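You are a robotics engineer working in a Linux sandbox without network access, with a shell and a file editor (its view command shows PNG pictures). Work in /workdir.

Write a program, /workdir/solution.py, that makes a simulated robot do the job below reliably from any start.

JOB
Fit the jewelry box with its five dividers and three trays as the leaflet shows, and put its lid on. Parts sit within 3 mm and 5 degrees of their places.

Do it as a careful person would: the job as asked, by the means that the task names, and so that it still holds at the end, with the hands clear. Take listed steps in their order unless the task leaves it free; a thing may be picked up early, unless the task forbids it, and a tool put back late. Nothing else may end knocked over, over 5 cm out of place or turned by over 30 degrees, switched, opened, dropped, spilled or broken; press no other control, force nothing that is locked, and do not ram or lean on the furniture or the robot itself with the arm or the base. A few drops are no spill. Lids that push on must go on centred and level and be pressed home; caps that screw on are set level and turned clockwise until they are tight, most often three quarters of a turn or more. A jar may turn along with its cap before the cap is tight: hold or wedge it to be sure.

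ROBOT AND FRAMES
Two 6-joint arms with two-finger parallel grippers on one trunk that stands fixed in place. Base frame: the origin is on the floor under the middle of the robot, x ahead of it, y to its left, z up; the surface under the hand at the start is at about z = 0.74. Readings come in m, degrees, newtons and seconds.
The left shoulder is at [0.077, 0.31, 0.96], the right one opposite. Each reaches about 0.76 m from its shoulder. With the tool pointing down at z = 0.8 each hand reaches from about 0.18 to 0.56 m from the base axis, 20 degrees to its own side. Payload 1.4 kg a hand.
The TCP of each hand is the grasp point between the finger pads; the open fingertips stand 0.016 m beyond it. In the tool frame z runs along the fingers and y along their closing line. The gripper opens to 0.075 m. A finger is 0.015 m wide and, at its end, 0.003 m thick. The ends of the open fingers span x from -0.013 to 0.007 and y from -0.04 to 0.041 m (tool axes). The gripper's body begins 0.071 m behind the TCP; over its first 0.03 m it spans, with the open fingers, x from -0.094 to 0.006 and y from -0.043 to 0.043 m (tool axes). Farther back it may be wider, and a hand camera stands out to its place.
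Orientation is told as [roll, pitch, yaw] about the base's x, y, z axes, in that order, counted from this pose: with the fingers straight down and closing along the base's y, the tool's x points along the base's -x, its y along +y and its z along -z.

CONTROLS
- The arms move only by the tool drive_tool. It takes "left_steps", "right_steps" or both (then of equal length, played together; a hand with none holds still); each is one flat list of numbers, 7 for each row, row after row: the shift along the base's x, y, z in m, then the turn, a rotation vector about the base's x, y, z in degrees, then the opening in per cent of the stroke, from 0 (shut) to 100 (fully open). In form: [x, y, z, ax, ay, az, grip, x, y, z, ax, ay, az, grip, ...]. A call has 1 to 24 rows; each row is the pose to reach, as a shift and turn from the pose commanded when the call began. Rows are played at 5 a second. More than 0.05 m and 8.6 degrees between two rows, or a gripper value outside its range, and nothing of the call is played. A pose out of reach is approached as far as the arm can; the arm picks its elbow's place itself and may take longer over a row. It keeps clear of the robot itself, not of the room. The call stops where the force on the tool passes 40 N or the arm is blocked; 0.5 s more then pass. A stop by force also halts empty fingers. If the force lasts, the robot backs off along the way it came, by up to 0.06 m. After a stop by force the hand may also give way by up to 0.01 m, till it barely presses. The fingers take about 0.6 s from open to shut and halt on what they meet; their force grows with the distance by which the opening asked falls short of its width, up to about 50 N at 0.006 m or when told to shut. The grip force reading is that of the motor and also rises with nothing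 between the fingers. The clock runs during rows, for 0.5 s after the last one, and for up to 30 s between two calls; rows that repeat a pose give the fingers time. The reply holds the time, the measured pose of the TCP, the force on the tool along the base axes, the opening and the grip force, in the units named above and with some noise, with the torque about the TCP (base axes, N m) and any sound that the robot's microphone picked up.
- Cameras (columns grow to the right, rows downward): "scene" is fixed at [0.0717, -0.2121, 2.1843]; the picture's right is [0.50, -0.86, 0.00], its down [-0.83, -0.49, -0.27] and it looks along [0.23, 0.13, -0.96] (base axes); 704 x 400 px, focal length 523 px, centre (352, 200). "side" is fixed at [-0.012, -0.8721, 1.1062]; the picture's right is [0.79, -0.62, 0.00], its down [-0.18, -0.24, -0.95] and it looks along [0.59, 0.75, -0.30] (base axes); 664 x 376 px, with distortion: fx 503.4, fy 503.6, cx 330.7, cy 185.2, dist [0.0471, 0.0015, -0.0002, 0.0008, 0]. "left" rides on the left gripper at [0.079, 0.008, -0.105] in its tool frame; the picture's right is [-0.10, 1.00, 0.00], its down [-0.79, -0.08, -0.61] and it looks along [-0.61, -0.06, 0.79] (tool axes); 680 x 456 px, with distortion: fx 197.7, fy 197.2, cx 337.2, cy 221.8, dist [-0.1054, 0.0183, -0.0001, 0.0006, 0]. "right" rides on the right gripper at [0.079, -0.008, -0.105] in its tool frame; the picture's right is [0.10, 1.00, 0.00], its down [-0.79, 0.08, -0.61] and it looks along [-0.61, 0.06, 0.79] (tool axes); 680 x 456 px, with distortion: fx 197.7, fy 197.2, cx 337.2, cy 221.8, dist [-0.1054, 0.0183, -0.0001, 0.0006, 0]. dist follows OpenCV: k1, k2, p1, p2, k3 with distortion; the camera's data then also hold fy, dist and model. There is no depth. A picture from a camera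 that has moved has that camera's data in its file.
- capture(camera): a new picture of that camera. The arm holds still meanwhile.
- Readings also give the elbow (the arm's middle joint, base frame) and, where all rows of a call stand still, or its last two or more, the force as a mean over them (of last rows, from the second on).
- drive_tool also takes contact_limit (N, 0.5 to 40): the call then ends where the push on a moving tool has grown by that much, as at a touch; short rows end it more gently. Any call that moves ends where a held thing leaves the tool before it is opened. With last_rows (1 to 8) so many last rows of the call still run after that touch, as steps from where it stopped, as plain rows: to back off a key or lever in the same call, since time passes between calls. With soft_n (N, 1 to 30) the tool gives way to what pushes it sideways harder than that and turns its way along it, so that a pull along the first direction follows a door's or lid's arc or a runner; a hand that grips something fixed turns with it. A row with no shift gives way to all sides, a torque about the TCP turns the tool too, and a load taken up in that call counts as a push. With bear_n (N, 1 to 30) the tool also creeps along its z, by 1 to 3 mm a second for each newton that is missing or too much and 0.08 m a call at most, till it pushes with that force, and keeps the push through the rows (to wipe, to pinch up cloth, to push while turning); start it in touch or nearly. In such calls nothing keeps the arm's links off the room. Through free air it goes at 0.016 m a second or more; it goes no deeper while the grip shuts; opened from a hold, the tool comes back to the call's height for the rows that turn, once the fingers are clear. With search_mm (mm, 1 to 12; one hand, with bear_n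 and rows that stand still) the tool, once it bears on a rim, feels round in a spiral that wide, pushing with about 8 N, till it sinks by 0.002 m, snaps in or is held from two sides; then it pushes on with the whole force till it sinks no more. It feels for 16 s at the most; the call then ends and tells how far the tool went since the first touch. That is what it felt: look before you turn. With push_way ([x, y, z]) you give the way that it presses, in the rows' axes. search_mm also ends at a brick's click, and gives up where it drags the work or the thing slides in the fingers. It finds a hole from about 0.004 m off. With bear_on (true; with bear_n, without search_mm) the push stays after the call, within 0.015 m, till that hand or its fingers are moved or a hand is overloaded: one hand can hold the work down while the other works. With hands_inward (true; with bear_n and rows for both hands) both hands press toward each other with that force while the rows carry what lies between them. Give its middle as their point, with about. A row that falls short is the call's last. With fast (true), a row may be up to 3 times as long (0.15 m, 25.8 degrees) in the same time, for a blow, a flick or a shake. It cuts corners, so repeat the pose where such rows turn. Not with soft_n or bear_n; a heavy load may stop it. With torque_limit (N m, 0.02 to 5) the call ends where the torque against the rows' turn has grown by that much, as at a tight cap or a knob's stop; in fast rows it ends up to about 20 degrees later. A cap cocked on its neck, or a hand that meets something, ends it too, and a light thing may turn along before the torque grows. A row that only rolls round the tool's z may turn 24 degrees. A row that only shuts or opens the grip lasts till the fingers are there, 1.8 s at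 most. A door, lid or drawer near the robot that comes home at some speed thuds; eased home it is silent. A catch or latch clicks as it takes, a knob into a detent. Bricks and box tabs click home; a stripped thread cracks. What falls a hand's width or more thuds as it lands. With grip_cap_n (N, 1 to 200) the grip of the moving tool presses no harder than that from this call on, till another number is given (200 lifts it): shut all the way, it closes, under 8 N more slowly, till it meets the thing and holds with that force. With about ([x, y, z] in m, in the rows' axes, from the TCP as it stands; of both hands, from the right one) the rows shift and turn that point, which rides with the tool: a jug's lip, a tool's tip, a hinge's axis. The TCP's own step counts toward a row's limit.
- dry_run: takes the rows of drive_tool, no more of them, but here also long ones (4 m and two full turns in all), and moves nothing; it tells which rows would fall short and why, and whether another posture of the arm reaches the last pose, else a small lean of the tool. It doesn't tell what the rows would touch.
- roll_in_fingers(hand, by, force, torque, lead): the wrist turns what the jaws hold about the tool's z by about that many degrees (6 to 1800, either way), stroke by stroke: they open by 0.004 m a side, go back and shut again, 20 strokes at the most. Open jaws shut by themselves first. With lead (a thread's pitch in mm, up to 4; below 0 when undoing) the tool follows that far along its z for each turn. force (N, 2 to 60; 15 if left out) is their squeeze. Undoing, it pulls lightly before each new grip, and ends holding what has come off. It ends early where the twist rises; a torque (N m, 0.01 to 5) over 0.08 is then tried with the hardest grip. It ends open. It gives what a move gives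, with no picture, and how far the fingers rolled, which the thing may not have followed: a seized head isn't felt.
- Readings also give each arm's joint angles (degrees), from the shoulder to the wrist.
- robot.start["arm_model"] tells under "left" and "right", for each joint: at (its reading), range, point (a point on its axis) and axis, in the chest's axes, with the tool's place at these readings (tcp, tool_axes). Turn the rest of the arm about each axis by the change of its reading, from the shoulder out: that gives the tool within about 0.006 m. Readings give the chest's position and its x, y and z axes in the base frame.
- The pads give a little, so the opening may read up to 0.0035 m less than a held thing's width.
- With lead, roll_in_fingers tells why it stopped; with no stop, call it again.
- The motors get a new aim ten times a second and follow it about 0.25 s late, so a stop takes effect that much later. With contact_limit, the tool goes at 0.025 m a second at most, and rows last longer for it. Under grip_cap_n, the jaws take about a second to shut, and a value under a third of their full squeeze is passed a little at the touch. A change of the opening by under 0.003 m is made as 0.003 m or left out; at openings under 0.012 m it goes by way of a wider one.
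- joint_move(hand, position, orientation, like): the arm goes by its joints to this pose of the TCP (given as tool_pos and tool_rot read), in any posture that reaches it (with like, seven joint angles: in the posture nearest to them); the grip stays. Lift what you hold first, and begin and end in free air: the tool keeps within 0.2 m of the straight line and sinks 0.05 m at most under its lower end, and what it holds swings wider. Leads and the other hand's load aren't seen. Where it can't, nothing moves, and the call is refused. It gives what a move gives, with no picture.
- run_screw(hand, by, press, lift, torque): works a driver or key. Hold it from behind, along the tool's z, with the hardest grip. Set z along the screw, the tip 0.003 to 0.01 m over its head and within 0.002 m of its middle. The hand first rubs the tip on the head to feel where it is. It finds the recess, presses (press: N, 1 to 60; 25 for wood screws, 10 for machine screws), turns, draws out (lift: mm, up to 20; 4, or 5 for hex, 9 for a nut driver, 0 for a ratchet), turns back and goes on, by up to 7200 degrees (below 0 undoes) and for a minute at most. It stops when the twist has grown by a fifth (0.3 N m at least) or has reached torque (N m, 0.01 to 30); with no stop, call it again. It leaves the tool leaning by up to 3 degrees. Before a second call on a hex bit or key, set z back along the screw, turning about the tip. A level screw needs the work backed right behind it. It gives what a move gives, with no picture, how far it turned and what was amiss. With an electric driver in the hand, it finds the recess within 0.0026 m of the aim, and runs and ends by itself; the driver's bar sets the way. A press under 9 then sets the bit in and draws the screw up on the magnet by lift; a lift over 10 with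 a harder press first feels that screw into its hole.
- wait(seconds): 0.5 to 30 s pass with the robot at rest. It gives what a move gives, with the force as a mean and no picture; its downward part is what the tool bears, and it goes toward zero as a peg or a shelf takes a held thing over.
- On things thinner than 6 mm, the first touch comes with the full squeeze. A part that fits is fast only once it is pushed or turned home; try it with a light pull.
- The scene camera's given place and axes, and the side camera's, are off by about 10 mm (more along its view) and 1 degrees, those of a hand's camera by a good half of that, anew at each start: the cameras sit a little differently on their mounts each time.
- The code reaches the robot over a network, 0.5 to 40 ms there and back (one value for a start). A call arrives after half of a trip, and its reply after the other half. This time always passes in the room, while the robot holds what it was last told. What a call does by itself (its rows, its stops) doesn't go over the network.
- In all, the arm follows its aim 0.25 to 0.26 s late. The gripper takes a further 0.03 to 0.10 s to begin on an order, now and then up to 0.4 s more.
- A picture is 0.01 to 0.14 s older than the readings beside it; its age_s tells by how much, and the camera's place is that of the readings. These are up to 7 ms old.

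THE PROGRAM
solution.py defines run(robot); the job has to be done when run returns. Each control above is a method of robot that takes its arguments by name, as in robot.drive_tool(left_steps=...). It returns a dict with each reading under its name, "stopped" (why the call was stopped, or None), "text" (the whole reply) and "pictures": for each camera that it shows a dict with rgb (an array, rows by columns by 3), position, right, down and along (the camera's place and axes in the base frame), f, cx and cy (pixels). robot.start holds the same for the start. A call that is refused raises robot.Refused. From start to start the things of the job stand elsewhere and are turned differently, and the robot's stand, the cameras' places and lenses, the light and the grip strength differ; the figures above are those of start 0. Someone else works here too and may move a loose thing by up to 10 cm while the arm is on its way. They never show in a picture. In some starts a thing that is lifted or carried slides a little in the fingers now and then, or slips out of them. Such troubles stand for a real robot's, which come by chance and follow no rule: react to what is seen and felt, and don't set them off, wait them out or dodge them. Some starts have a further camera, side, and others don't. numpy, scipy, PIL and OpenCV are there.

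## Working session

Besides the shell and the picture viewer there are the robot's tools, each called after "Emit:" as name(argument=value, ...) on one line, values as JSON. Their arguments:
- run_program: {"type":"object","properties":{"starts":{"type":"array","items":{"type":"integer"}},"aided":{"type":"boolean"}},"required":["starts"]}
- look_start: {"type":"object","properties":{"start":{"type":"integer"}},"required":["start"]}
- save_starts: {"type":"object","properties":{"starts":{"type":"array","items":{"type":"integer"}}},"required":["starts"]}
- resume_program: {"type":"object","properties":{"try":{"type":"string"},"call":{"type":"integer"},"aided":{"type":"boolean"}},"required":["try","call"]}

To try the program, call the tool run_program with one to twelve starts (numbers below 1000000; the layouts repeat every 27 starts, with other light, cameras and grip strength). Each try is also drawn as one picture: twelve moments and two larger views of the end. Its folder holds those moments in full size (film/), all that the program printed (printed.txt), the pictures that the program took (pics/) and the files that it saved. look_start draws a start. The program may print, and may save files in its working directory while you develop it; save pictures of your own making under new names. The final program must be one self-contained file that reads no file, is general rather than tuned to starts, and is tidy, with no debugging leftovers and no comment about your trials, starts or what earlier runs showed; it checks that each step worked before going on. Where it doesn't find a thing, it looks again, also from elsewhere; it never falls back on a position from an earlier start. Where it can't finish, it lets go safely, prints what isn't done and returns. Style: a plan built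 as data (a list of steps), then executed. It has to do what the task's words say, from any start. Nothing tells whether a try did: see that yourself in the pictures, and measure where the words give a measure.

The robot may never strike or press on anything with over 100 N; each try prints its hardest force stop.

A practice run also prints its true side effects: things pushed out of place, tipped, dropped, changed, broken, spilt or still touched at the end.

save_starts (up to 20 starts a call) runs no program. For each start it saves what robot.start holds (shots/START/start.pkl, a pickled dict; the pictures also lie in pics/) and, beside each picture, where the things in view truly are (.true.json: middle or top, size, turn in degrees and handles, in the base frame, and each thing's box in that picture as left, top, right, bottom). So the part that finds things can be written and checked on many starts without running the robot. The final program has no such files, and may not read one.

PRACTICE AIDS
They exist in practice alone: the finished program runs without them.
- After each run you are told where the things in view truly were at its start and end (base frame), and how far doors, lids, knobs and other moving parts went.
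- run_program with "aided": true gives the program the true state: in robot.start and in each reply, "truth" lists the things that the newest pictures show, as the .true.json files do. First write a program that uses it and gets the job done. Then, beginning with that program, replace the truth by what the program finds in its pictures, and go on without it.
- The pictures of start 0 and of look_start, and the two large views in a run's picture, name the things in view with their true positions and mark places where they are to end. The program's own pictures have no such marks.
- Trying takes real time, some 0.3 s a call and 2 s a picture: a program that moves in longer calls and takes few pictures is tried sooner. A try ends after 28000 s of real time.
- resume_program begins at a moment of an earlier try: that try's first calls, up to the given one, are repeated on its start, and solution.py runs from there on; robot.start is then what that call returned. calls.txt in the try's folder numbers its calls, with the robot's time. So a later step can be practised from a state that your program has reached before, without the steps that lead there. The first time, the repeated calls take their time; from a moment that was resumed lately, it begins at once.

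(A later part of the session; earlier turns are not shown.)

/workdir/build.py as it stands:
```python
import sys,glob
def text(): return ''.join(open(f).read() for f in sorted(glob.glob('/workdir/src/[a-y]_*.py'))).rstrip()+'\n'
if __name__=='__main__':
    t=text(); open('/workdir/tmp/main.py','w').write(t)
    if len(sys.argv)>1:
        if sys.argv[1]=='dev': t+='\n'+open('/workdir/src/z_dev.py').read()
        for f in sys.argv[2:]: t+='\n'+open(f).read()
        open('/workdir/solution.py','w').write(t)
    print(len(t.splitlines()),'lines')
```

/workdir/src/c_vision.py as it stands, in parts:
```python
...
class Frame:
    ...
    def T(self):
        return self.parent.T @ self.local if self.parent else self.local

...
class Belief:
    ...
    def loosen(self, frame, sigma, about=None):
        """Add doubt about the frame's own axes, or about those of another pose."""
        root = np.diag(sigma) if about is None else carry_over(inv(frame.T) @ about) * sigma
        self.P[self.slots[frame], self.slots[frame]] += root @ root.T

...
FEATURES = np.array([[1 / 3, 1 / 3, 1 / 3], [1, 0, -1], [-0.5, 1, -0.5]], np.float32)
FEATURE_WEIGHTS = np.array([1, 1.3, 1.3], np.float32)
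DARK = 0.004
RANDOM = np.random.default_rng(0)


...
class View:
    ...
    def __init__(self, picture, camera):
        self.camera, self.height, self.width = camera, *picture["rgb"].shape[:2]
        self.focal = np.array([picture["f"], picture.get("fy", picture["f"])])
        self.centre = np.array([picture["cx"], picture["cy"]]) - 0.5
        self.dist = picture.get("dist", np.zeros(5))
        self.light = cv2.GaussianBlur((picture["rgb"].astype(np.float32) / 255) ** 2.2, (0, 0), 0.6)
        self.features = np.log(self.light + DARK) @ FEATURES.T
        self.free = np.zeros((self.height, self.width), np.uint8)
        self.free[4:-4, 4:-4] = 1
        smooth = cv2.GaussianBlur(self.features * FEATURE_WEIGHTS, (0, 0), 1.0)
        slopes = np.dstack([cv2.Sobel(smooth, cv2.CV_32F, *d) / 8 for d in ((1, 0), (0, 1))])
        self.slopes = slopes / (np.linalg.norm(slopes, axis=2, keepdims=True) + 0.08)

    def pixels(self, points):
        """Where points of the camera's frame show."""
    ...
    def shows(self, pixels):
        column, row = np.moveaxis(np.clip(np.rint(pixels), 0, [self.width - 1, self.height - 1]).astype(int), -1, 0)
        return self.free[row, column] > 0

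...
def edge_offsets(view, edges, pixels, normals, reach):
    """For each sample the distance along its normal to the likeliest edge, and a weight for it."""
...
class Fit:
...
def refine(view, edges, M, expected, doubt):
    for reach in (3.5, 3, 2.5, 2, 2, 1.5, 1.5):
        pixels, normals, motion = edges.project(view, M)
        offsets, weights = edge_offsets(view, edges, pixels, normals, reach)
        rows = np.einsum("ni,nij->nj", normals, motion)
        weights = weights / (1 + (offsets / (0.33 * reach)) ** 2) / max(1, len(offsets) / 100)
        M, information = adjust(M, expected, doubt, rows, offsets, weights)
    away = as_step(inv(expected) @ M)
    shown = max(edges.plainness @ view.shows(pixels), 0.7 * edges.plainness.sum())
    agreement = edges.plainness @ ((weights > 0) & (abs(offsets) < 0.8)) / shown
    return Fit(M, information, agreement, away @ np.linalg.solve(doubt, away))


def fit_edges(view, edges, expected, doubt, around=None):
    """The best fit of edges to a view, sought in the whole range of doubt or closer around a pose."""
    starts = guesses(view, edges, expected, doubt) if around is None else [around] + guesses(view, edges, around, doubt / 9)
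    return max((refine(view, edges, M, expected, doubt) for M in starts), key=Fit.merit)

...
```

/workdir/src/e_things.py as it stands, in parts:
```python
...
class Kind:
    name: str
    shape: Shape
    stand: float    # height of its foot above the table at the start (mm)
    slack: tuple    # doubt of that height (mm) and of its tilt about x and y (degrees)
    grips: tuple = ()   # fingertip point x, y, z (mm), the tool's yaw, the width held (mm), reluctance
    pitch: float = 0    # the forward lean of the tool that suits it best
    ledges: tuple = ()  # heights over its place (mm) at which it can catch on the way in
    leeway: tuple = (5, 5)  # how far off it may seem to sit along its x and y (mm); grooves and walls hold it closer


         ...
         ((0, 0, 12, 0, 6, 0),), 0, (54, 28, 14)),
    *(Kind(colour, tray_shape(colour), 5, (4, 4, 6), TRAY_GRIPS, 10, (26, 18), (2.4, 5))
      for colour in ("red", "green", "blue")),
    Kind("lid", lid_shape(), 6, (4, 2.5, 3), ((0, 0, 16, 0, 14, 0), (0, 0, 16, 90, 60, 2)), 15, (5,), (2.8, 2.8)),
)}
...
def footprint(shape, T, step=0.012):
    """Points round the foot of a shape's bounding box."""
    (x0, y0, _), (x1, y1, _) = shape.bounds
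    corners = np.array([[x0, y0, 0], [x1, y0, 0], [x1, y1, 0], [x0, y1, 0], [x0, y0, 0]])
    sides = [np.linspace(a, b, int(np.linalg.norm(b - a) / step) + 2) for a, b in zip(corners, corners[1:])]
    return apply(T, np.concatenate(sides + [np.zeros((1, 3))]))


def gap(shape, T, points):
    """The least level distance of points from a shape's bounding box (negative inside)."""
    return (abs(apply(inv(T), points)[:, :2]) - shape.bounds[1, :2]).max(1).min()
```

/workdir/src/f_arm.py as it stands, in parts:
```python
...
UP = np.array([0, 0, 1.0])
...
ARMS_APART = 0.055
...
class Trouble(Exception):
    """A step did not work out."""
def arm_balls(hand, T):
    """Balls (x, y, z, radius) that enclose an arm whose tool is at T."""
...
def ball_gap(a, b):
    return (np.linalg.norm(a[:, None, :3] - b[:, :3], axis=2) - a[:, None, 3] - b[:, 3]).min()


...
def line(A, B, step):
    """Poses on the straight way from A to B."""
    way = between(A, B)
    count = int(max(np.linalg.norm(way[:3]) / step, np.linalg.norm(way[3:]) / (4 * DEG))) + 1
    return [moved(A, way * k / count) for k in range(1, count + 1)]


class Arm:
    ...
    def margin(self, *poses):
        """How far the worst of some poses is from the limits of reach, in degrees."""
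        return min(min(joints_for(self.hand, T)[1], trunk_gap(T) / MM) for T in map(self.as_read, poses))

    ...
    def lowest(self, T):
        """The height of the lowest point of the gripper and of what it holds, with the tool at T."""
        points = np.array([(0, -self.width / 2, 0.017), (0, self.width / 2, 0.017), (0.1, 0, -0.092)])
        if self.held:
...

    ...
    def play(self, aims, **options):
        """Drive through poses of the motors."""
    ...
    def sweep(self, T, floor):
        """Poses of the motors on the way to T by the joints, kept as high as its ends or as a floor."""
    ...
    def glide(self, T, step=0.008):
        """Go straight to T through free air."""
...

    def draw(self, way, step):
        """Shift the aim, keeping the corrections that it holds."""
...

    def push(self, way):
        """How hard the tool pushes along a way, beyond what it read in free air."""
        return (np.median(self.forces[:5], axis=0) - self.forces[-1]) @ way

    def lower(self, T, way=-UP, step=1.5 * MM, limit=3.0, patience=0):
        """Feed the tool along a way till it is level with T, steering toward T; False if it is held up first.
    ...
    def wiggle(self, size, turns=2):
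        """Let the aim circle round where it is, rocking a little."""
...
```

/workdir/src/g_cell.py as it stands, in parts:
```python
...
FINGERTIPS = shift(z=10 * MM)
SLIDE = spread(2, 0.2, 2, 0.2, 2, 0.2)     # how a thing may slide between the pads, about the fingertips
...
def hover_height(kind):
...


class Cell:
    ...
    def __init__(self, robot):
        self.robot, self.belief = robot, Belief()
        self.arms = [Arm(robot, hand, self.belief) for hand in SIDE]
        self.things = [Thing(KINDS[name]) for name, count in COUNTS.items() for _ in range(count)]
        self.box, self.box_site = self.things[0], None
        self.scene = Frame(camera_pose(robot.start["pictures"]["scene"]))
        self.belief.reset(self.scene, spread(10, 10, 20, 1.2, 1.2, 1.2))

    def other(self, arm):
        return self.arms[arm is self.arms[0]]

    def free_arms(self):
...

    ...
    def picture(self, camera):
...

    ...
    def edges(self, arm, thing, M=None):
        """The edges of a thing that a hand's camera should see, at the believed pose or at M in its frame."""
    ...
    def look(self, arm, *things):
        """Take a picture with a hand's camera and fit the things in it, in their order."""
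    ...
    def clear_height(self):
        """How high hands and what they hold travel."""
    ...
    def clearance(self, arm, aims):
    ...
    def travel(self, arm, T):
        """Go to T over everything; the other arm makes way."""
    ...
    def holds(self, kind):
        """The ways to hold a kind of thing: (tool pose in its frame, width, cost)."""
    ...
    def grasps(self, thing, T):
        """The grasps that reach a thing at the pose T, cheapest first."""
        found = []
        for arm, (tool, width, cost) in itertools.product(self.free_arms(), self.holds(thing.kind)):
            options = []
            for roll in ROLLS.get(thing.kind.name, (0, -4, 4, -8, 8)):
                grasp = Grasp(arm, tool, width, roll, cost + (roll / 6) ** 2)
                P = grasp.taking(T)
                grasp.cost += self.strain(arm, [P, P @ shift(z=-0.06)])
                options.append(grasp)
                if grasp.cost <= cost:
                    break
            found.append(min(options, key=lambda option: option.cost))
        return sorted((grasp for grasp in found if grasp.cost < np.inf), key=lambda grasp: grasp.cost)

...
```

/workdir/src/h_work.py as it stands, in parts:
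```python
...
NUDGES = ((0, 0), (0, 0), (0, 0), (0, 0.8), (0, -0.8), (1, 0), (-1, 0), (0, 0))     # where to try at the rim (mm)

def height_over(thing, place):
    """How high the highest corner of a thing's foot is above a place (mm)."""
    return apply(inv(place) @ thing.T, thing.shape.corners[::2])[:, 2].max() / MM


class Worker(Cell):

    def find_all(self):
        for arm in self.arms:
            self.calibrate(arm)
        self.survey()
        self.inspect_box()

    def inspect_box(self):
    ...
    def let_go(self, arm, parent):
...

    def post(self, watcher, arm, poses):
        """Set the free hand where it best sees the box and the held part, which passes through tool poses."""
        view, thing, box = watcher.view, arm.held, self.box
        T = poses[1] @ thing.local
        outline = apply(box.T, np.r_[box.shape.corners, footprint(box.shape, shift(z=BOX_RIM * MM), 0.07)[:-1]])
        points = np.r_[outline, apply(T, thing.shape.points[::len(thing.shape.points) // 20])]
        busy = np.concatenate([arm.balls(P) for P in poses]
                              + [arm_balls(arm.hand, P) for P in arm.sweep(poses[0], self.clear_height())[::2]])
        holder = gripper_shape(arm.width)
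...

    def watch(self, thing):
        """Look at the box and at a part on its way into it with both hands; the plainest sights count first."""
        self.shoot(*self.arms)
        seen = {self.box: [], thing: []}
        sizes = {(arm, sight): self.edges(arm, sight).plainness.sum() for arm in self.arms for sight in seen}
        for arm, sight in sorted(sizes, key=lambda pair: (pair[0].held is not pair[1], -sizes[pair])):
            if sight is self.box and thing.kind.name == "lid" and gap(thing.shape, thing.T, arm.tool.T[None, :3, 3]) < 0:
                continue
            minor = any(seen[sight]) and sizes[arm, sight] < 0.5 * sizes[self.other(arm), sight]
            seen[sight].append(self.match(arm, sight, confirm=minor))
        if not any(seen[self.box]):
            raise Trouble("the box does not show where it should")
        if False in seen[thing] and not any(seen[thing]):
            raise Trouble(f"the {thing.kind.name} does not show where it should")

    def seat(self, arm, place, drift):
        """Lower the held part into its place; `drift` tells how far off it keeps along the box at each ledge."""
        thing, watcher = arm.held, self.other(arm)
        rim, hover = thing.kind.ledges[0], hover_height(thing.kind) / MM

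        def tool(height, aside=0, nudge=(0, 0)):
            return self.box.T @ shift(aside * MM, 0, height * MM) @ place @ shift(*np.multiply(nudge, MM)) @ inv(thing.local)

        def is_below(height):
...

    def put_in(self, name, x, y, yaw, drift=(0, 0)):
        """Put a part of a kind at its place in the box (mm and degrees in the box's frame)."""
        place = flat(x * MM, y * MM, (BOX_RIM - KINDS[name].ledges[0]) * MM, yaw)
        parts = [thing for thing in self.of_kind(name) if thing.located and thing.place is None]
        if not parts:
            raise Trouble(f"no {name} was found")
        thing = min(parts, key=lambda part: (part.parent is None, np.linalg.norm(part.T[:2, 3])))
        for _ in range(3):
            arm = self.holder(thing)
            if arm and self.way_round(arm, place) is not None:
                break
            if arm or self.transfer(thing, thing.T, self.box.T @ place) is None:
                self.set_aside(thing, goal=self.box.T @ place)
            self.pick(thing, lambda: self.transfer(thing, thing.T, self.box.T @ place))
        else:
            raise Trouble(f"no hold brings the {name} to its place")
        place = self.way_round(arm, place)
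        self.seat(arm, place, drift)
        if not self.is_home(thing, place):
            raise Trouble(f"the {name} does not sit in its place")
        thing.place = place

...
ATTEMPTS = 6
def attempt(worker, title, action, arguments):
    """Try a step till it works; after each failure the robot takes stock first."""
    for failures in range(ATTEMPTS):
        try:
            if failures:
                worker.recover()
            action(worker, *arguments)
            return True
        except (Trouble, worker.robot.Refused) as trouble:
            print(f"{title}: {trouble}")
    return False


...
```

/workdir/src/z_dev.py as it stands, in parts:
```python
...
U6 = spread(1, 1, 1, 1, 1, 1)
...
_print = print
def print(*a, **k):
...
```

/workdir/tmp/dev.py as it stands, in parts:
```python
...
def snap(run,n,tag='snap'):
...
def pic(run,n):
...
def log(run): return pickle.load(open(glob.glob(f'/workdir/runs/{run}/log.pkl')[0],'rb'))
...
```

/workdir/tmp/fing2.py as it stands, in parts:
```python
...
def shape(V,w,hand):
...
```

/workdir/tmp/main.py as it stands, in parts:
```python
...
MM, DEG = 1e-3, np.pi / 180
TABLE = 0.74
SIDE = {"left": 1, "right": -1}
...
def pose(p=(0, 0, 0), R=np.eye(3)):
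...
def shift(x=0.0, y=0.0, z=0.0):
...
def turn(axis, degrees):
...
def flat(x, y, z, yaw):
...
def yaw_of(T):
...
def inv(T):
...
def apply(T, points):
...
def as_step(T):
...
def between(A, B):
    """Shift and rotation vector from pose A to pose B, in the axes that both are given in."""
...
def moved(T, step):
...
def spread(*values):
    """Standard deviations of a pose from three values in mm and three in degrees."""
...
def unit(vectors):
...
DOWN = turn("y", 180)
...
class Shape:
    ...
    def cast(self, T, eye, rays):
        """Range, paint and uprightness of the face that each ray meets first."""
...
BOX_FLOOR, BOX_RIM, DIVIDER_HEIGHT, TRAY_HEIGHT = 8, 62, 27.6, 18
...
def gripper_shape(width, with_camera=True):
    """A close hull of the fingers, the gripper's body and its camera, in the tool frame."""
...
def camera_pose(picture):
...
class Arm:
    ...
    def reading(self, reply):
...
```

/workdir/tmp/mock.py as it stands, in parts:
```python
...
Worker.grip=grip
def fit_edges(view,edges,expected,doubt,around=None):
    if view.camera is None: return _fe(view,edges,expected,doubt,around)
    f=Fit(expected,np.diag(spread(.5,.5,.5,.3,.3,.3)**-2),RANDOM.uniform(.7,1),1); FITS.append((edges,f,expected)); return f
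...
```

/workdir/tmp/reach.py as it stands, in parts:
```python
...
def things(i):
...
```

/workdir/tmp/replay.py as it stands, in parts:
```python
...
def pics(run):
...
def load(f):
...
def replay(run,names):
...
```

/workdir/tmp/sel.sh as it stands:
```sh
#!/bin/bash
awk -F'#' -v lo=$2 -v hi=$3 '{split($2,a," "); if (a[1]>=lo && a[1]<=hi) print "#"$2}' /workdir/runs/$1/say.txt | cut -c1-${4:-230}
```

```bash
cd /workdir && cp -r src tmp/src_020 && python - <<'E'
def sub(p,old,new):
    s=open(p).read(); assert s.count(old)==1,(p,old,s.count(old)); open(p,'w').write(s.replace(old,new))
def cut(p,a,b,new):
    s=open(p).read(); i=s.index(a); j=s.index(b,i); open(p,'w').write(s[:i]+new+s[j:])
c='src/c_vision.py'
sub(c,'''        self.light = cv2.GaussianBlur((picture["rgb"].astype(np.float32) / 255) ** 2.2, (0, 0), 0.6)
        self.features = np.log(self.light + DARK) @ FEATURES.T
''','''        light = (picture["rgb"].astype(np.float32) / 255) ** 2.2
        self.features = np.log(cv2.GaussianBlur(light, (0, 0), 0.6) + DARK) @ FEATURES.T
        self.light = cv2.GaussianBlur(light / (1 - HIGHLIGHTS * light), (0, 0), 0.6)
''')
sub(c,'DARK = 0.004\n','DARK = 0.004\nHIGHLIGHTS = 0.35   # how much the cameras compress bright tones\n')
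cut(c,'    away = as_step(inv(expected) @ M)\n    shown','def fit_edges','''    away = as_step(inv(expected) @ M)
    found = (weights > 0) & (abs(offsets) < 0.8)
    # Glare can make dark wood lighter than its background; its hue stays.
    offsets, weights = edge_offsets(view, replace(edges, contrast=edges.contrast * [-1, 1, 1]), pixels, normals, 1.5)
    found |= (weights > 0.7) & (abs(offsets) < 0.8) & (abs(edges.contrast[:, 0]) < 0.7)
    shown = max(edges.plainness @ view.shows(pixels), 0.7 * edges.plainness.sum())
    return Fit(M, information, edges.plainness @ found / shown, away @ np.linalg.solve(doubt, away))


''')
e='src/e_things.py'
sub(e,'''    leeway: tuple = (5, 5)  # how far off it may seem to sit along its x and y (mm); grooves and walls hold it closer
''','''    leeway: tuple = (5, 5, 3)   # how far off it may seem to sit along its axes (mm); grooves and walls hold it closer
''')
sub(e,'(26, 18), (2.4, 5))','(26, 18), (2.4, 5, 3))')
sub(e,'15, (5,), (2.8, 2.8))','15, (5,), (3.5, 3.5, 3.3))')
f='src/f_arm.py'
sub(f,'''    def push(self, way):''','''    def carry(self, A, B, step):
        """Move the aim as from pose A to pose B, keeping the corrections that it holds."""
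        self.play(line(self.aim, moved(self.aim, between(A, B)), step))

    def push(self, way):''')
g='src/g_cell.py'
sub(g,'''        self.box, self.box_site = self.things[0], None
''','''        self.box, self.box_site = self.things[0], None
        self.failures = 0   # of the present step
''')
sub(g,'''    def other(self, arm):''','''    def whims(self):
        """Extra costs that make each new attempt at a step choose other grasps and viewpoints."""
        random = np.random.default_rng(self.failures)
        while True:
            yield max(self.failures - 1, 0) * random.random()

    def other(self, arm):''')
sub(g,'''        for arm, (tool, width, cost) in itertools.product(self.free_arms(), self.holds(thing.kind)):
            options = []
''','''        choices = itertools.product(self.free_arms(), self.holds(thing.kind))
        for (arm, (tool, width, cost)), whim in zip(choices, self.whims()):
            options, cost = [], cost + 2 * whim
''')
h='src/h_work.py'
cut(h,'    def post(self, watcher, arm, poses):','    def watch(self, thing):','''    def post(self, watcher, thing, T, poses):
        """Set a free hand where it best sees the box and a part at T, while the other hand passes through poses."""
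        view, arm, box = watcher.view, self.other(watcher), self.box
        outline = apply(box.T, np.r_[box.shape.corners, footprint(box.shape, shift(z=BOX_RIM * MM), 0.07)[:-1]])
        points = np.r_[outline, apply(T, thing.shape.points[::len(thing.shape.points) // 20])]
        busy = np.concatenate([arm.balls(P) for P in poses]
                              + [arm_balls(arm.hand, P) for P in arm.sweep(poses[0], self.clear_height())[::2]])
        holder, whims = gripper_shape(arm.width), self.whims()

        def worth(P):
            C = P @ watcher.camera.local
            rays, local = points - C[:3, 3], apply(inv(C), points)
            shown = view.shows(view.pixels(local)) & (unit(local)[:, 2] > 0.5)
            clear = shown & (holder.cast(poses[-1], C[:3, 3], rays)[0] > 1)
            broadside = np.linalg.norm(np.cross(unit(rays), T[:3, 0]), axis=1)
            sharpness = (clear * broadside / np.linalg.norm(rays, axis=1)).sum()
            return shown[:len(outline)].mean() ** 2 * sharpness * (1 - 0.15 * next(whims))

        def is_safe(P):
            balls = watcher.balls(P)
            return (watcher.margin(P) > 4 and balls[:, 0].max() < 0.58 and ball_gap(balls, busy) > ARMS_APART + 0.008
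                    and gap(box.shape, box.T, P[None, :3, 3]) > 0.045
                    and self.clearance(watcher, watcher.sweep(P, self.clear_height())) > ARMS_APART)

        options, floor = [(1.25 * worth(watcher.tool.T), watcher.tool.T)], self.clear_height()
        for bearing, distance, skew, pitch in itertools.product(
                range(60, 161, 20), np.arange(0.18, 0.4, 0.04), range(-50, 51, 25), (0, 25)):
            eye = flat(*box.T[:2, 3], TABLE + 0.2, SIDE[watcher.hand] * bearing) @ shift(x=distance)
            P = eye @ turn("z", 180 + skew) @ turn("y", -pitch) @ DOWN @ pose(-watcher.camera.local[:3, 3])
            P = shift(z=max(0, floor - watcher.lowest(P))) @ P
            options.append((worth(P), P))
        best = next((P for _, P in sorted(options, key=lambda option: -option[0]) if is_safe(P)), None)
        if best is not None and best is not options[0][1]:
            watcher.opening = 0.012
            self.travel(watcher, best)

''')
cut(h,'    def seat(self, arm, place, drift):','    def put_in(','''    def over(self, arm, place, height, aside=0):
        """The tool pose that holds a part some mm over a place in the box and some mm aside along the box."""
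        return self.box.T @ shift(aside * MM, 0, height * MM) @ place @ inv(arm.held.local)

    def misfit(self, thing, place):
        """How far a part is from a place: along its x and y, and with the highest corner of its foot (mm)."""
        S = inv(self.box.T @ place) @ thing.T
        return np.r_[abs(S[:2, 3]), apply(S, thing.shape.corners[::2])[:, 2].max()] / MM

    def after_touch(self, arm, place):
        """Look at a held part that may have touched the box; gives its misfit."""
        self.belief.loosen(arm.held, SLIDE / 3, arm.tool.T @ FINGERTIPS)
        self.belief.loosen(self.box, spread(0.7, 0.7, 0, 0, 0, 0.3))
        self.watch(arm.held)
        return self.misfit(arm.held, place)

    def enter(self, arm, place, aside):
        """Bring the held part past the box's rim."""
        thing, rim = arm.held, arm.held.kind.ledges[0]
        for attempt, nudge in enumerate(NUDGES):
            nudged = place @ shift(*np.multiply(nudge, MM))
            arm.glide(self.over(arm, nudged, rim + 17, aside), 0.003)
            for height in (9, 4):
                arm.lower(self.over(arm, nudged, rim + height, aside))
                self.watch(thing)
            if thing.kind.name == "lid" and attempt % 2:
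                self.tuck(arm, place)
            arm.lower(self.over(arm, nudged, rim - 5.5, aside), limit=2.5, patience=4)
            if self.after_touch(arm, place)[2] < max(rim - 2.5, thing.kind.leeway[2]):
                return
            arm.draw(25 * MM * UP, 0.008)
        raise Trouble(f"the {thing.kind.name} does not pass the rim")

    def tuck(self, arm, place):
        """Dip a corner of the lid into the box, slide it into the box's corner and lay the lid level there."""
        corner = shift(*arm.held.shape.hi[0, :2])
        tipped = place @ corner @ turn("y", 2.5) @ turn("x", -3.5) @ inv(corner)
        inside, against, level = (self.over(arm, shift(off * MM, off * MM) @ S, 0) for S, off in (
            (tipped, -4 * place[0, 0]), (tipped, 8 * place[0, 0]), (place, 6 * place[0, 0])))
        arm.glide(shift(z=0.012) @ inside, 0.002)
        arm.lower(inside, limit=1.5)
        arm.carry(inside, against, 0.002)
        arm.carry(against, shift(z=-1.5 * MM) @ level, 0.001)

    def sink(self, arm, place, aside):
        """Bring the held part from the rim down onto its place."""
        kind = arm.held.kind
        for attempt in range(8):
            for ledge in kind.ledges[1:]:
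                arm.lower(self.over(arm, place, ledge + 6, aside), step=4 * MM, limit=5)
                arm.lower(self.over(arm, place, ledge - 3, aside), limit=3.5, patience=3)
            arm.lower(self.over(arm, place, 8), step=4 * MM, limit=5)
            arm.lower(self.over(arm, place, -4), limit=4)
            along, _, height = self.after_touch(arm, place)
            down = height < kind.leeway[2] - 0.8 * (kind.name != "lid")
            if down and (along < kind.leeway[0] - 0.8 or attempt > 2):
                return
            if down or attempt % 2:
                arm.draw(7 * MM * UP, 0.004)
            if not down:
                arm.wiggle(2 * MM)
        raise Trouble(f"the {kind.name} does not go down")

    def seat(self, arm, place, drift):
        """Lower the held part into its place; `drift` tells how far off it keeps along the box at each ledge."""
        thing, watcher = arm.held, self.other(arm)
        hover, bottom, rim = (self.over(arm, place, height) for height in (
            hover_height(thing.kind) / MM, 0, thing.kind.ledges[0]))
        self.post(watcher, thing, rim @ thing.local, [hover, bottom, rim])
        self.look(watcher, self.box)
        self.travel(arm, self.over(arm, place, hover_height(thing.kind) / MM))
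        self.belief.loosen(thing, SLIDE, arm.tool.T @ FINGERTIPS)
        self.watch(thing)
        self.enter(arm, place, drift[0])
        self.sink(arm, place, drift[1])
        self.let_go(arm, self.box)
        if thing.kind.name == "lid":    # from one side, a lid that rides on the rim can look seated
            self.post(arm, thing, thing.T, [watcher.tool.T])
            self.belief.loosen(thing, spread(3, 3, 2, 1.5, 1.5, 1))
        self.watch(thing)

    def is_home(self, thing, place):
        turned = abs(yaw_of(inv(self.box.T @ place) @ thing.T))
        return turned < 4.5 and (self.misfit(thing, place) < thing.kind.leeway).all()

''')
cut(h,'def height_over(thing, place):','class Worker(Cell):','')
sub(h,'''    for failures in range(ATTEMPTS):
        try:
            if failures:''','''    for worker.failures in range(ATTEMPTS):
        try:
            if worker.failures:''')
E
grep -n "height_over" src/*.py; sed -n 1,8p src/h_work.py; python build.py; cat tmp/mock.py | head -80
```

```text
# ---------------------------------------------------------------- the work

NUDGES = ((0, 0), (0, 0), (0, 0), (0, 0.8), (0, -0.8), (1, 0), (-1, 0), (0, 0))     # where to try at the rim (mm)


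class Worker(Cell):

    def find_all(self):
1693 lines
# smoke test of solution.py (dev build) with a kinematic mock robot; usage: mock.py start
import sys,os,pickle,shutil
src=open('/workdir/solution.py').read(); i=sys.argv[1]
start=pickle.load(open(f'/workdir/shots/{i}/start.pkl','rb'))
d=f'/tmp/mock{i}'; shutil.rmtree(d,ignore_errors=True); os.makedirs(d); os.chdir(d)
exec(compile(src,'solution.py','exec'),globals())
class Mock:
    class Refused(Exception): pass
    def __init__(s):
        s.start=start; s.T={h:Arm.reading(type('A',(),{'hand':h}),start) for h in SIDE}; s.w={h:.075 for h in SIDE}; s.t=0
        s.mount={h:inv(s.T[h])@camera_pose(start['pictures'][h]) for h in SIDE}
    def drive_tool(s,**k):
        r={'stopped':None,'text':'','time_s':s.t}
        for h in SIDE:
            if h+'_steps' in k:
                rows=np.reshape(k[h+'_steps'],(-1,7)); assert len(rows)<=24 and (rows[:,6]>=0).all() and (rows[:,6]<=100).all()
                dd=np.diff(np.r_[np.zeros((1,7)),rows],axis=0)
                Rs=Rotation.from_rotvec(np.r_[np.zeros((1,3)),rows[:,3:6]]*DEG)
                assert np.linalg.norm(dd[:,:3],axis=1).max()<=.05 and (Rs[1:]*Rs[:-1].inv()).magnitude().max()<=8.6*DEG,'row too long'
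                s.T[h]=moved(s.T[h],rows[-1,:6]*np.repeat([1,DEG],3)); s.t+=.2*len(rows)+.5
                s.w[h]=rows[-1,6]*.00075 if rows[-1,6]>0 else (G[0].width if G[0] and G[0].arm.hand==h else 0)
            r[h+'_tool_pos']=s.T[h][:3,3].tolist(); r[h+'_tool_rot']=Rotation.from_matrix(s.T[h][:3,:3]@DOWN[:3,:3].T).as_euler('xyz',degrees=True).tolist()
            r[h+'_gripper_width']=s.w[h]; r[h+'_force']=[0,0,0]
        return r
    def capture(s,camera):
        p=dict(start['pictures'][camera])
        if camera in SIDE:
            C=s.T[camera]@s.mount[camera]; p.update(position=C[:3,3],right=C[:3,0],down=C[:3,1],along=C[:3,2])
        return {'pictures':{camera:p},'text':''}
G=[None]
_g=Worker.grip
def grip(s,t,choose):
    def c(): G[0]=choose(); return G[0]
    return _g(s,t,c)
Worker.grip=grip
def fit_edges(view,edges,expected,doubt,around=None):
    if view.camera is None: return _fe(view,edges,expected,doubt,around)
    f=Fit(expected,np.diag(spread(.5,.5,.5,.3,.3,.3)**-2),RANDOM.uniform(.7,1),1); FITS.append((edges,f,expected)); return f
_scan=Cell.scan; N=[0]
def scan(s,view,white,things):
    N[0]+=1
    return _scan(s,view,white,[t for t in things if N[0]==1 or t.kind.name not in('box','long','short')])
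Cell.scan=scan
_lg=Worker.let_go
def lg(s,arm,parent):
    t=arm.held
    if parent: t.local=inv(arm.tool.T)@s.box.T@GOAL[0]
    _lg(s,arm,parent)
Worker.let_go=lg
_rec=Worker.recover
def rec(s):
    if 'DROPPED' in globals() and DROPPED:
        for a in s.arms: a.width=0 if a.held else a.width
    _rec(s)
Worker.recover=rec
snapshot=lambda *a:None
run(Mock())
t=open('say.txt').read()
if 'Traceback' in t: _print(t[t.index('Traceback'):][-1500:])
```

```bash
cd /workdir && cat > tmp/ed.py <<'E'
def sub(p,old,new):
    p='/workdir/src/'+p; s=open(p).read(); assert s.count(old)==1,(p,old,s.count(old)); open(p,'w').write(s.replace(old,new))
def cut(p,a,b,new):
    p='/workdir/src/'+p; s=open(p).read(); i=s.index(a); j=s.index(b,i) if b else len(s); open(p,'w').write(s[:i]+new+s[j:])
E
python - <<'E'
exec(open('/workdir/tmp/ed.py').read())
h='h_work.py'
cut(h,'        tipped = place @ corner','        arm.glide(shift(z=0.012)','''        tip = corner @ turn("y", 2.5) @ turn("x", -3.5) @ inv(corner)
        inside, against, level = (self.over(arm, place @ shift(off * MM, off * MM) @ lean, 0)
                                  for off, lean in ((-4, tip), (8, tip), (6, np.eye(4))))
''')
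sub(h,'P[None, :3, 3]) > 0.045','P[None, :3, 3]) > 0.02')
sub(h,'''    for worker.failures in range(ATTEMPTS):
        try:
            if worker.failures:''','''    for failures in range(ATTEMPTS):
        worker.failures = failures
        try:
            if failures:''')
E
python build.py; sed -i 's/^def snap(run,n,tag=.snap.):/Worker.failures=0\n&/' tmp/dev.py; (python tmp/replay.py red,green,blue,long,short 020_start{13,8,4} > tmp/r1.txt 2>&1 &  python tmp/replay.py red,green,blue,long,short 020_start{25,22,10} > tmp/r2.txt 2>&1; wait); cut -c4- tmp/r1.txt tmp/r2.txt | awk '{$1=$1};1' | sed 's/_start/ /; s/ last.*\]//' ; python tmp/t_v.py box 020_start15:14 >/dev/null; python - <<'E'
exec(open('/workdir/tmp/dev.py').read())
for n in (14,16,25):
    s=snap('020_start15',n); p=pic('020_start15',n); s.picture=lambda c:p; s.look(s.arms[0],s.box)
E
```

```text
1694 lines
 13 52 long left 9 mean [-0. -0.7 0. ] max [0.4 1.3 0.4]
 13 153 long left 6 mean [ 0. -0.4 -0. ] max [0.5 0.8 0.5]
 13 225 short left 6 mean [-0.1 -0.4 0.1] max [0.6 0.6 0.5]
 13 306 short left 6 mean [-0.2 -0.6 0. ] max [0.6 0.7 0.4]
 13 383 short left 6 mean [-0.4 -0.1 -0.3] max [0.6 0.7 0.8]
 13 464 red right 12 mean [-0.5 0.1 -0.1] max [1.4 0.9 0.6]
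 13 545 red right 12 mean [-0.3 -0.2 0.1] max [1.5 0.9 0.9]
 13 629 red right 6 mean [ 0.4 -0.2 0.2] max [0.7 0.6 0.5]
 13 698 red left 6 mean [-0.1 0.1 0.4] max [0.4 0.4 0.7]
 13 765 green right 6 mean [ 0.7 -0.3 0.2] max [1.1 0.4 0.6]
 13 831 blue right 6 mean [ 0.6 -0.5 0.1] max [1.1 0.7 0.7]
 8 50 long left 6 mean [0.4 0.7 0.1] max [1. 0.9 0.4]
 8 123 long left 12 mean [ 0.3 0.3 -0.2] max [0.5 0.9 0.7]
 8 256 short left 6 mean [-0.2 -0.5 0. ] max [0.6 0.8 0.3]
 8 337 short left 6 mean [-0.2 -0.3 0. ] max [0.5 0.7 0.5]
 8 416 short left 6 mean [ 0. 0.2 -0.1] max [0.4 1.3 0.6]
 8 496 red right 11 mean [-0.5 0.6 0.5] max [1.5 1.5 0.9]
 8 590 red left 6 mean [-0.6 -0.2 0.2] max [1.2 0.6 0.7]
 8 659 green right 6 mean [-0.3 -0.4 0.4] max [0.8 0.9 0.8]
 8 724 blue right 6 mean [-0.3 0. 0.4] max [0.5 0.4 0.9]
 4 54 long left 6 mean [ 0.1 -0.1 -0.2] max [0.6 0.6 0.7]
 4 128 long left 6 mean [-0.2 0.2 -0.3] max [0.8 0.7 0.7]
 4 200 short left 6 mean [-0.2 0.2 0.1] max [0.7 0.5 0.8]
 4 281 short left 6 mean [-0.3 0.1 -0.2] max [0.7 0.3 0.4]
 4 360 short left 6 mean [-0.1 0. -0.3] max [0.4 0.7 0.9]
 4 441 red right 11 mean [-0.3 0.2 0. ] max [1.7 1.8 0.5]
 4 532 green left 6 mean [-0.1 -0.5 -0. ] max [0.5 0.8 0.4]
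 4 601 green left 6 mean [-0. -0.3 0.3] max [0.5 0.5 0.5]
 4 668 blue right 6 mean [ 0.1 -0.8 0.3] max [0.4 1.2 0.8]
0.51 0.53 0.37 mean [-0.1 -0.1 0.1] n 205
 25 69 long left 18 mean [-0. -0.1 0. ] max [0.7 0.5 1. ]
 25 245 long left 6 mean [ 0.2 0.2 -0.5] max [0.7 0.9 1.2]
 25 316 short left 6 mean [-0.1 -0.5 -0.3] max [0.7 0.9 0.8]
 25 396 short left 6 mean [ 0. -0.3 -0.1] max [0.4 0.7 0.4]
 25 474 short left 6 mean [ 0.2 -0.6 0. ] max [0.6 1.1 0.1]
 25 561 red right 6 mean [ 0.4 -0.5 -0.2] max [0.5 1. 0.4]
 25 638 green left 6 mean [0.4 0.4 0.3] max [0.8 1.1 0.6]
 25 705 blue right 6 mean [0.9 0.1 0.3] max [1.6 0.5 0.8]
 22 51 long left 6 mean [0.1 0.2 0. ] max [0.6 0.6 0.4]
 22 124 long left 6 mean [ 0.5 -0.5 -0.5] max [0.8 1. 0.7]
 22 196 short left 6 mean [ 0.1 -0.3 -0. ] max [0.4 0.8 0.3]
 22 275 short left 6 mean [ 0.1 -0.2 -0. ] max [0.6 0.6 0.7]
 22 355 short left 6 mean [ 0.1 -0.5 -0.1] max [0.6 0.6 0.6]
 22 445 red right 9 mean [-0. -0.1 0.3] max [0.3 0.7 0.7]
 22 543 green left 6 mean [-0.2 -0.4 0.2] max [0.9 0.8 0.5]
 22 608 blue right 6 mean [ 0.1 -0.1 0.3] max [0.6 0.4 1. ]
 10 88 long left 6 mean [ 0.4 -0.4 -0.1] max [0.7 0.7 0.6]
 10 160 long left 6 mean [ 0.5 -0.2 -0.1] max [0.8 0.6 0.6]
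 10 230 short left 6 mean [ 0.3 -0.4 -0.4] max [0.6 0.8 0.8]
 10 311 short left 6 mean [ 0. -0.4 -0.1] max [0.2 0.7 0.4]
 10 393 short left 6 mean [ 0.3 -0.4 -0.2] max [0.5 0.6 0.8]
 10 474 red right 7 mean [0.3 0.1 0.6] max [0.5 0.7 1.1]
 10 549 green left 6 mean [0.1 0.3 1.2] max [0.5 2.6 5.5]
 10 613 blue right 6 mean [0.5 0.5 0.3] max [1. 0.8 0.6]
0.43 0.53 0.59 mean [ 0.2 -0.2 0. ] n 160
#0 look L:box 0.75/441/s1
#0 look L:box 0.74/441/s1
#0 look L:box 0.74/439/s1
```

```bash
cd /workdir && V=1 python tmp/replay.py green 020_start10 | cut -c1-200; tmp/sel.sh 020_start25 80 215 200 | grep -E "lower|watch" | sed -E 's/watch .* rel/rel/' | cut -c1-190 | head -30
```

```text
#551 look R:box 0.87/341/s3
#554 watch L:green 0.86/367/s0 R:box 0.93/332/s1 L:box 0.78/199/s1 R:green 1.00/48/s1 rel [ 2.2 -1.5 50.3  0.4  1.2  1. ] ERR [0.3 0.4 0.3]
#563 watch L:green 0.81/404/s0 R:box 0.90/308/s0 L:box 0.79/179/s2 R:green 0.88/58/s1 rel [ 3.5  0.5 34.9  0.1  0.1 -0.1] ERR [ 0.5  0.4 -0.1]
#570 watch L:green 0.76/375/s0 R:box 0.88/317/s0 R:green 0.91/132/s1 L:box 0.86/176/s2 rel [ 3.3  0.3 27.5 -0.   0.2  0. ] ERR [0.3 0.2 0.5]
#577 watch L:green 0.82/402/s0 R:box 0.87/319/s0 L:box 0.93/220/s1 R:green 0.94/83/s0 rel [ 4.2  0.9 21.1  0.  -0.4  0.2] ERR [0.2 0.8 0.1]
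#590 watch L:green 0.87/334/s0 R:box 0.95/334/s0 L:box 0.89/289/s1 R:green 0.86/130/s1 rel [ 0.6 -0.5 -0.  -0.2 -0.3  0. ] ERR [ 0.6  0.6 -0. ]
#595 watch L:green 0.97/374/s1 R:box 0.92/353/s0 L:box 0.93/299/s0 R:green 0.92/187/s0 rel [ 0.8 -0.4  0.1  0.1 -0.4 -0. ] ERR [0.7 0.6 0.1]
020_start10 549 green left 6 mean [0.4 0.5 0.1] max [0.7 0.8 0.5] last [0.7 0.6 0.1] 
rms 0.47 0.54 0.25 mean [0.4 0.5 0.1] n 6
#85 rel [ 0.1 -0.7 63.5 -0.  -0.   0.1] ERR [0.1 0.4 0.3]
#91 rel [-0.6 -2.4 57.3 -0.1  0.1  0.1] ERR [ 0.3 -0.1  0.1]
#99    lower False 8 -0.6,-0.2,54.0|0.1 f2.2 ; -0.8,-0.5,53.6|-0.0 f6.3 ; 0.0,-0.6,53.7|-0.1 f4.8 ; -0.2,-0.4,53.8|-0.1 f4.5 ; -0.3,-0.4,54.0|-0.0 f2.6 ; -0.3,-0.4,54.0|-0.0 f1.9 ; 0.1,-0.7,
#101 rel [-0.5 -2.2 54.  -0.3 -0.1 -0.1] ERR [ 0.3  0.2 -0.2]
#112 rel [ 0.6 -1.4 61.  -0.1 -0.2 -0. ] ERR [ 0.6 -0.3 -0.2]
#117 rel [-0.1 -2.8 57.9 -0.4 -0.1  0. ] ERR [-0.5  0.3 -0.3]
#125    lower False 8 0.8,-0.5,54.7|0.0 f1.1 ; 0.4,-0.5,53.9|0.0 f5.2 ; 0.0,-0.2,54.0|0.1 f1.4 ; 0.4,-0.3,53.8|0.0 f5.3 ; 0.0,-0.2,53.8|0.1 f5.4 ; -0.1,-0.2,54.2|0.1 f3.5 ; 1.5,-0.6,54.3|-0.
#127 rel [ 0.3 -2.1 54.1 -0.2 -0.1 -0. ] ERR [ 0.1  0.  -0.1]
#138 rel [-1.2 -1.5 63.7  0.   0.2 -0. ] ERR [-0.1 -0.2  0.5]
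#143 rel [ 0.1 -1.5 57.6 -0.4  0.3 -0.1] ERR [ 0.2 -0.3  0.4]
#151    lower False 8 -0.4,-1.2,54.9|0.0 f1.5 ; 0.2,-0.5,54.3|-0.1 f1.6 ; -0.3,-0.0,54.1|0.1 f1.9 ; 0.0,-0.3,53.4|0.0 f4.9 ; -0.4,-0.1,53.5|0.1 f5.0 ; 0.0,-0.2,53.7|0.0 f3.7 ; -0.5,-0.1,53.8
#153 rel [ 0.1 -2.3 54.1 -0.1 -0.2 -0.1] ERR [-0.1 -0.2 -0.1]
#164 rel [ 0.4 -2.2 62.1 -0.1 -0.2 -0.2] ERR [ 0.1 -0.1 -0.1]
#168 rel [ 0.2 -2.4 58.6 -0.2 -0.2 -0.1] ERR [-0.  -0.3  0.4]
#176    lower False 8 0.8,-0.1,55.7|-0.1 f0.0 ; -0.1,-0.8,53.9|0.0 f1.4 ; 0.2,-0.9,53.7|0.0 f4.8 ; -0.4,-0.6,53.7|0.0 f4.0 ; -0.4,-0.6,53.7|0.0 f5.9 ; 1.1,-1.1,54.2|-0.2 f3.3 ; 1.1,-1.0,54.2
#178 rel [ 0.1 -2.7 54.1 -0.2 -0.1 -0.1] ERR [-0.3  0.4 -0.1]
#189 rel [-0.8 -0.8 63.4 -0.   0.2 -0. ] ERR [ 0.5 -0.5  0.2]
#195 rel [-0.4 -0.5 57.7 -0.1  0.2 -0.2] ERR [-0.1 -0.4 -0.5]
#201    lower True 6 -0.1,2.0,55.7|-0.0 f0.0 ; 0.4,1.4,53.6|-0.0 f0.8 ; 0.4,1.3,52.6|-0.0 f0.6 ; -0.2,1.6,51.0|-0.0 f0.7 ; 0.4,1.4,49.8|-0.0 f0.0 ; -0.2,1.6,47.7|0.1 f-0.8 F [-0.6  0.2 -0.5]
#203 rel [ 0.  -0.1 48.   0.1 -0.  -0.1] ERR [-0.7 -0.3  0.8]
```

```bash
cd /workdir && cat > tmp/creep.py <<'E'
exec(open('tmp/replay.py').read().split("QUIET=")[0])
run=sys.argv[1]; L=log(run); P=pics(run); lo,hi=map(int,sys.argv[2:4]); h=sys.argv[4]
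s=snap(run,min(n for n in P if n>=lo)); a=s.arms[h=='right']; B=s.box.T; ref=None
for n in range(lo,hi+1):
    name,k,r=L[n-1]; cmd=''
    if name=='drive_tool': T=a.reading(r); cmd=np.reshape(k.get(h+'_steps',[0]*7),(-1,7))[-1,:3]@B[:3,:3]/MM; q=np.array(r[h+'_joint angles'])[[0,1,3,4,5,6]]
    elif k['camera']==h: T=camera_pose(json.load(open(P[n][:-3]+'json')))@inv(a.told_mount); q=''
    else: continue
    if ref is None: ref=T
    tr=r.get('truth') or []; tr=tr['things'] if isinstance(tr,dict) else tr
    c=[np.array(x['centre']) for x in tr if x['name'].startswith(sys.argv[5])]; c=min(c,key=lambda c:np.linalg.norm(c-T[:3,3])) if c else np.zeros(3)
    _print(n,name[:4],'cmd',cmd,'read',(T[:3,3]-ref[:3,3])@B[:3,:3]/MM,'true',(c-B[:3,3])@B[:3,:3]/MM,q)
E
python tmp/creep.py 020_start25 132 153 left long
```

```text
132 driv cmd [ 0.3 -0.2 -1.5] read [0. 0. 0.] true [-6.5 18.7 89.9] [ 37.7  26.4 104.   48.2  89.8 -63.7]
133 driv cmd [ 0.  -0.2 -1.5] read [ 0.4 -0.2 -0.9] true [-6.5 18.7 88.9] [ 37.8  26.5 104.1  48.   89.8 -63.7]
134 driv cmd [-0.1 -0.1 -1.5] read [-0.1 -0.6 -2.1] true [-6.5 18.7 87.9] [ 37.7  26.6 104.4  47.7  89.8 -63.7]
135 driv cmd [ 0.1  0.1 -1.5] read [-0.6 -1.  -3.6] true [-6.5 18.7 86.9] [ 37.7  26.6 104.6  47.4  89.8 -63.7]
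136 driv cmd [ 0.3  0.2 -1.5] read [ 0.2 -0.7 -4.7] true [-6.5 18.7 84.9] [ 37.8  26.8 104.7  47.1  89.8 -63.7]
137 capt cmd  read [-0.4 -2.3 -4.6] true [-6.5 18.7 84.9] 
139 driv cmd [ 0.4  0.5 -1.5] read [ 0.9 -0.8 -7.3] true [-5.5 18.9 82.9] [ 37.9  27.1 104.8  46.7  89.8 -63.6]
140 driv cmd [-0.1  0.  -1.5] read [ 0.6 -0.5 -9.3] true [-5.3 17.9 80.9] [ 37.7  27.6 104.7  46.7  89.7 -63.7]
141 driv cmd [ 0.  -0.1 -1.5] read [  1.1  -0.2 -10.6] true [-5.5 18.9 78.9] [ 37.8  27.9 104.5  46.6  89.6 -63.7]
142 capt cmd  read [  0.4  -2.  -10.5] true [-5.5 18.9 78.9] 
144 driv cmd [-0.1  0.4 -1.5] read [ -0.3  -1.8 -12.9] true [-6.1 16.7 76.9] [ 37.7  27.8 105.3  46.   89.6 -63.7]
145 driv cmd [0.2 0.4 0. ] read [ -0.   -1.8 -13.2] true [-6.1 16.7 76.9] [ 37.8  27.9 105.3  45.9  89.6 -63.7]
146 driv cmd [ 0.1  0.4 -1.5] read [  0.5  -1.2 -13.8] true [-5.3 17.9 75.9] [ 37.8  27.9 105.3  45.7  89.6 -63.7]
147 driv cmd [-0.1  0.2 -1.5] read [  0.   -0.7 -14. ] true [-5.3 17.9 75.9] [ 37.6  27.9 105.3  45.6  89.5 -63.7]
148 driv cmd [ 0.1 -0.  -1.5] read [  0.3  -0.9 -14.7] true [-5.3 17.9 75.9] [ 37.7  28.  105.3  45.6  89.5 -63.7]
149 driv cmd [-0.   0.1  0.7] read [ -0.2  -0.7 -14.6] true [-5.3 17.9 75.9] [ 37.6  28.  105.3  45.6  89.5 -63.7]
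150 driv cmd [ 0.1 -0.   0.7] read [  0.3  -0.8 -14.4] true [-5.3 17.9 75.9] [ 37.7  28.  105.3  45.6  89.5 -63.7]
151 driv cmd [-0.   0.   0.4] read [ -0.2  -0.9 -14.3] true [-5.3 17.9 75.9] [ 37.6  27.7 105.7  45.1  89.6 -63.7]
152 capt cmd  read [ -0.7  -2.5 -14.2] true [-5.3 17.9 75.9] 
```

```bash
cd /workdir && cat > tmp/creep2.py <<'E'
exec(open('tmp/replay.py').read().split("QUIET=")[0])
for run in sys.argv[1:]:
    L=log(run); P=pics(run); s=snap(run,max(P)); D={h:[] for h in SIDE}; last={}
    for n,(name,k,r) in enumerate(L,1):
        if name=='drive_tool':
            for a in s.arms: last[a.hand]=a.reading(r),len(k.get(a.hand+'_steps',[]))//7
        elif k['camera'] in last:
            a=s.arms[k['camera']=='right']; T=camera_pose(json.load(open(P[n][:-3]+'json')))@inv(a.told_mount)
            D[a.hand].append(np.r_[as_step(inv(last[a.hand][0])@T)/U6,last[a.hand][1]])
    for h in SIDE:
        d=np.array(D[h]); still=d[d[:,6]==0,:6]; one=d[d[:,6]==1,:6]
        np.set_printoptions(precision=2)
        _print(run,h,'still',len(still),np.median(still,0),still.std(0)[:3],'| one row',len(one),np.median(one,0)[:3],one.std(0)[:3])
E
python tmp/creep2.py 020_start{25,8,13,4,1}; cat runs/020_start25/pics/000_left.json | head -c 900; python - <<'E'
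import pickle
s=pickle.load(open('/workdir/shots/25/start.pkl','rb')); print({k:v for k,v in s.items() if k.startswith('left_t')})
E
```

```text
020_start25 left still 12 [ 0.6  -0.29 -0.49  0.04  0.05  0.06] [0.16 0.09 0.05] | one row 77 [ 0.56 -1.48 -0.19] [0.34 0.57 0.17]
020_start25 right still 81 [-0.51  0.72 -0.13 -0.07 -0.05  0.08] [0.2  0.32 0.19] | one row 15 [-0.5   0.83 -0.18] [0.29 0.25 0.21]
020_start8 left still 24 [ 0.06  0.3   0.36 -0.   -0.    0.04] [0.11 0.12 0.16] | one row 58 [1.26 0.28 0.36] [0.59 0.35 0.17]
020_start8 right still 58 [-0.3  -0.12 -0.13  0.06  0.    0.  ] [0.36 0.32 0.12] | one row 22 [-0.57  0.06  0.03] [0.4  0.26 0.28]
020_start13 left still 43 [ 0.15  0.02 -0.18  0.06  0.04  0.06] [0.13 0.18 0.1 ] | one row 45 [-0.95 -0.01  0.02] [0.54 0.44 0.22]
020_start13 right still 48 [-0.5  -0.45 -0.15  0.07  0.01  0.02] [0.26 0.12 0.11] | one row 36 [-0.08 -0.63 -0.51] [0.24 0.2  0.25]
020_start4 left still 17 [-0.27 -0.05 -0.21 -0.01 -0.06  0.04] [0.83 0.54 0.12] | one row 53 [-1.32  0.26 -0.09] [0.7  0.45 0.18]
020_start4 right still 54 [-0.04 -0.18  0.05 -0.09  0.06  0.02] [0.15 0.13 0.21] | one row 17 [ 0.62 -0.25  0.  ] [0.39 0.17 0.16]
020_start1 left still 21 [ 0.23 -0.06  0.13  0.02 -0.01  0.01] [0.33 0.19 0.23] | one row 34 [ 0.22 -0.34  0.15] [0.34 0.41 0.2 ]
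020_start1 right still 38 [-0.23  0.11  0.04 -0.08  0.03  0.08] [0.22 0.12 0.12] | one row 22 [-0.8  -0.1   0.21] [0.3  0.27 0.3 ]
{"position": [0.1565, 0.5001, 1.0782], "right": [0.0874, 0.9962, 0.0073], "down": [0.7924, -0.074, 0.6055], "along": [0.6037, -0.0471, -0.7958], "f": 197.7, "cx": 337.2, "cy": 221.8, "fy": 197.2, "dist": [-0.1054, 0.0183, -0.0001, 0.0006, 0], "model": "radial", "age_s": 0.096}{'left_tool_pos': [0.2353, 0.493, 0.9731], 'left_tool_rot': [0.4, 0.4, 0.5], 'left_torque': [0.0, -0.01, 0.01]}
```

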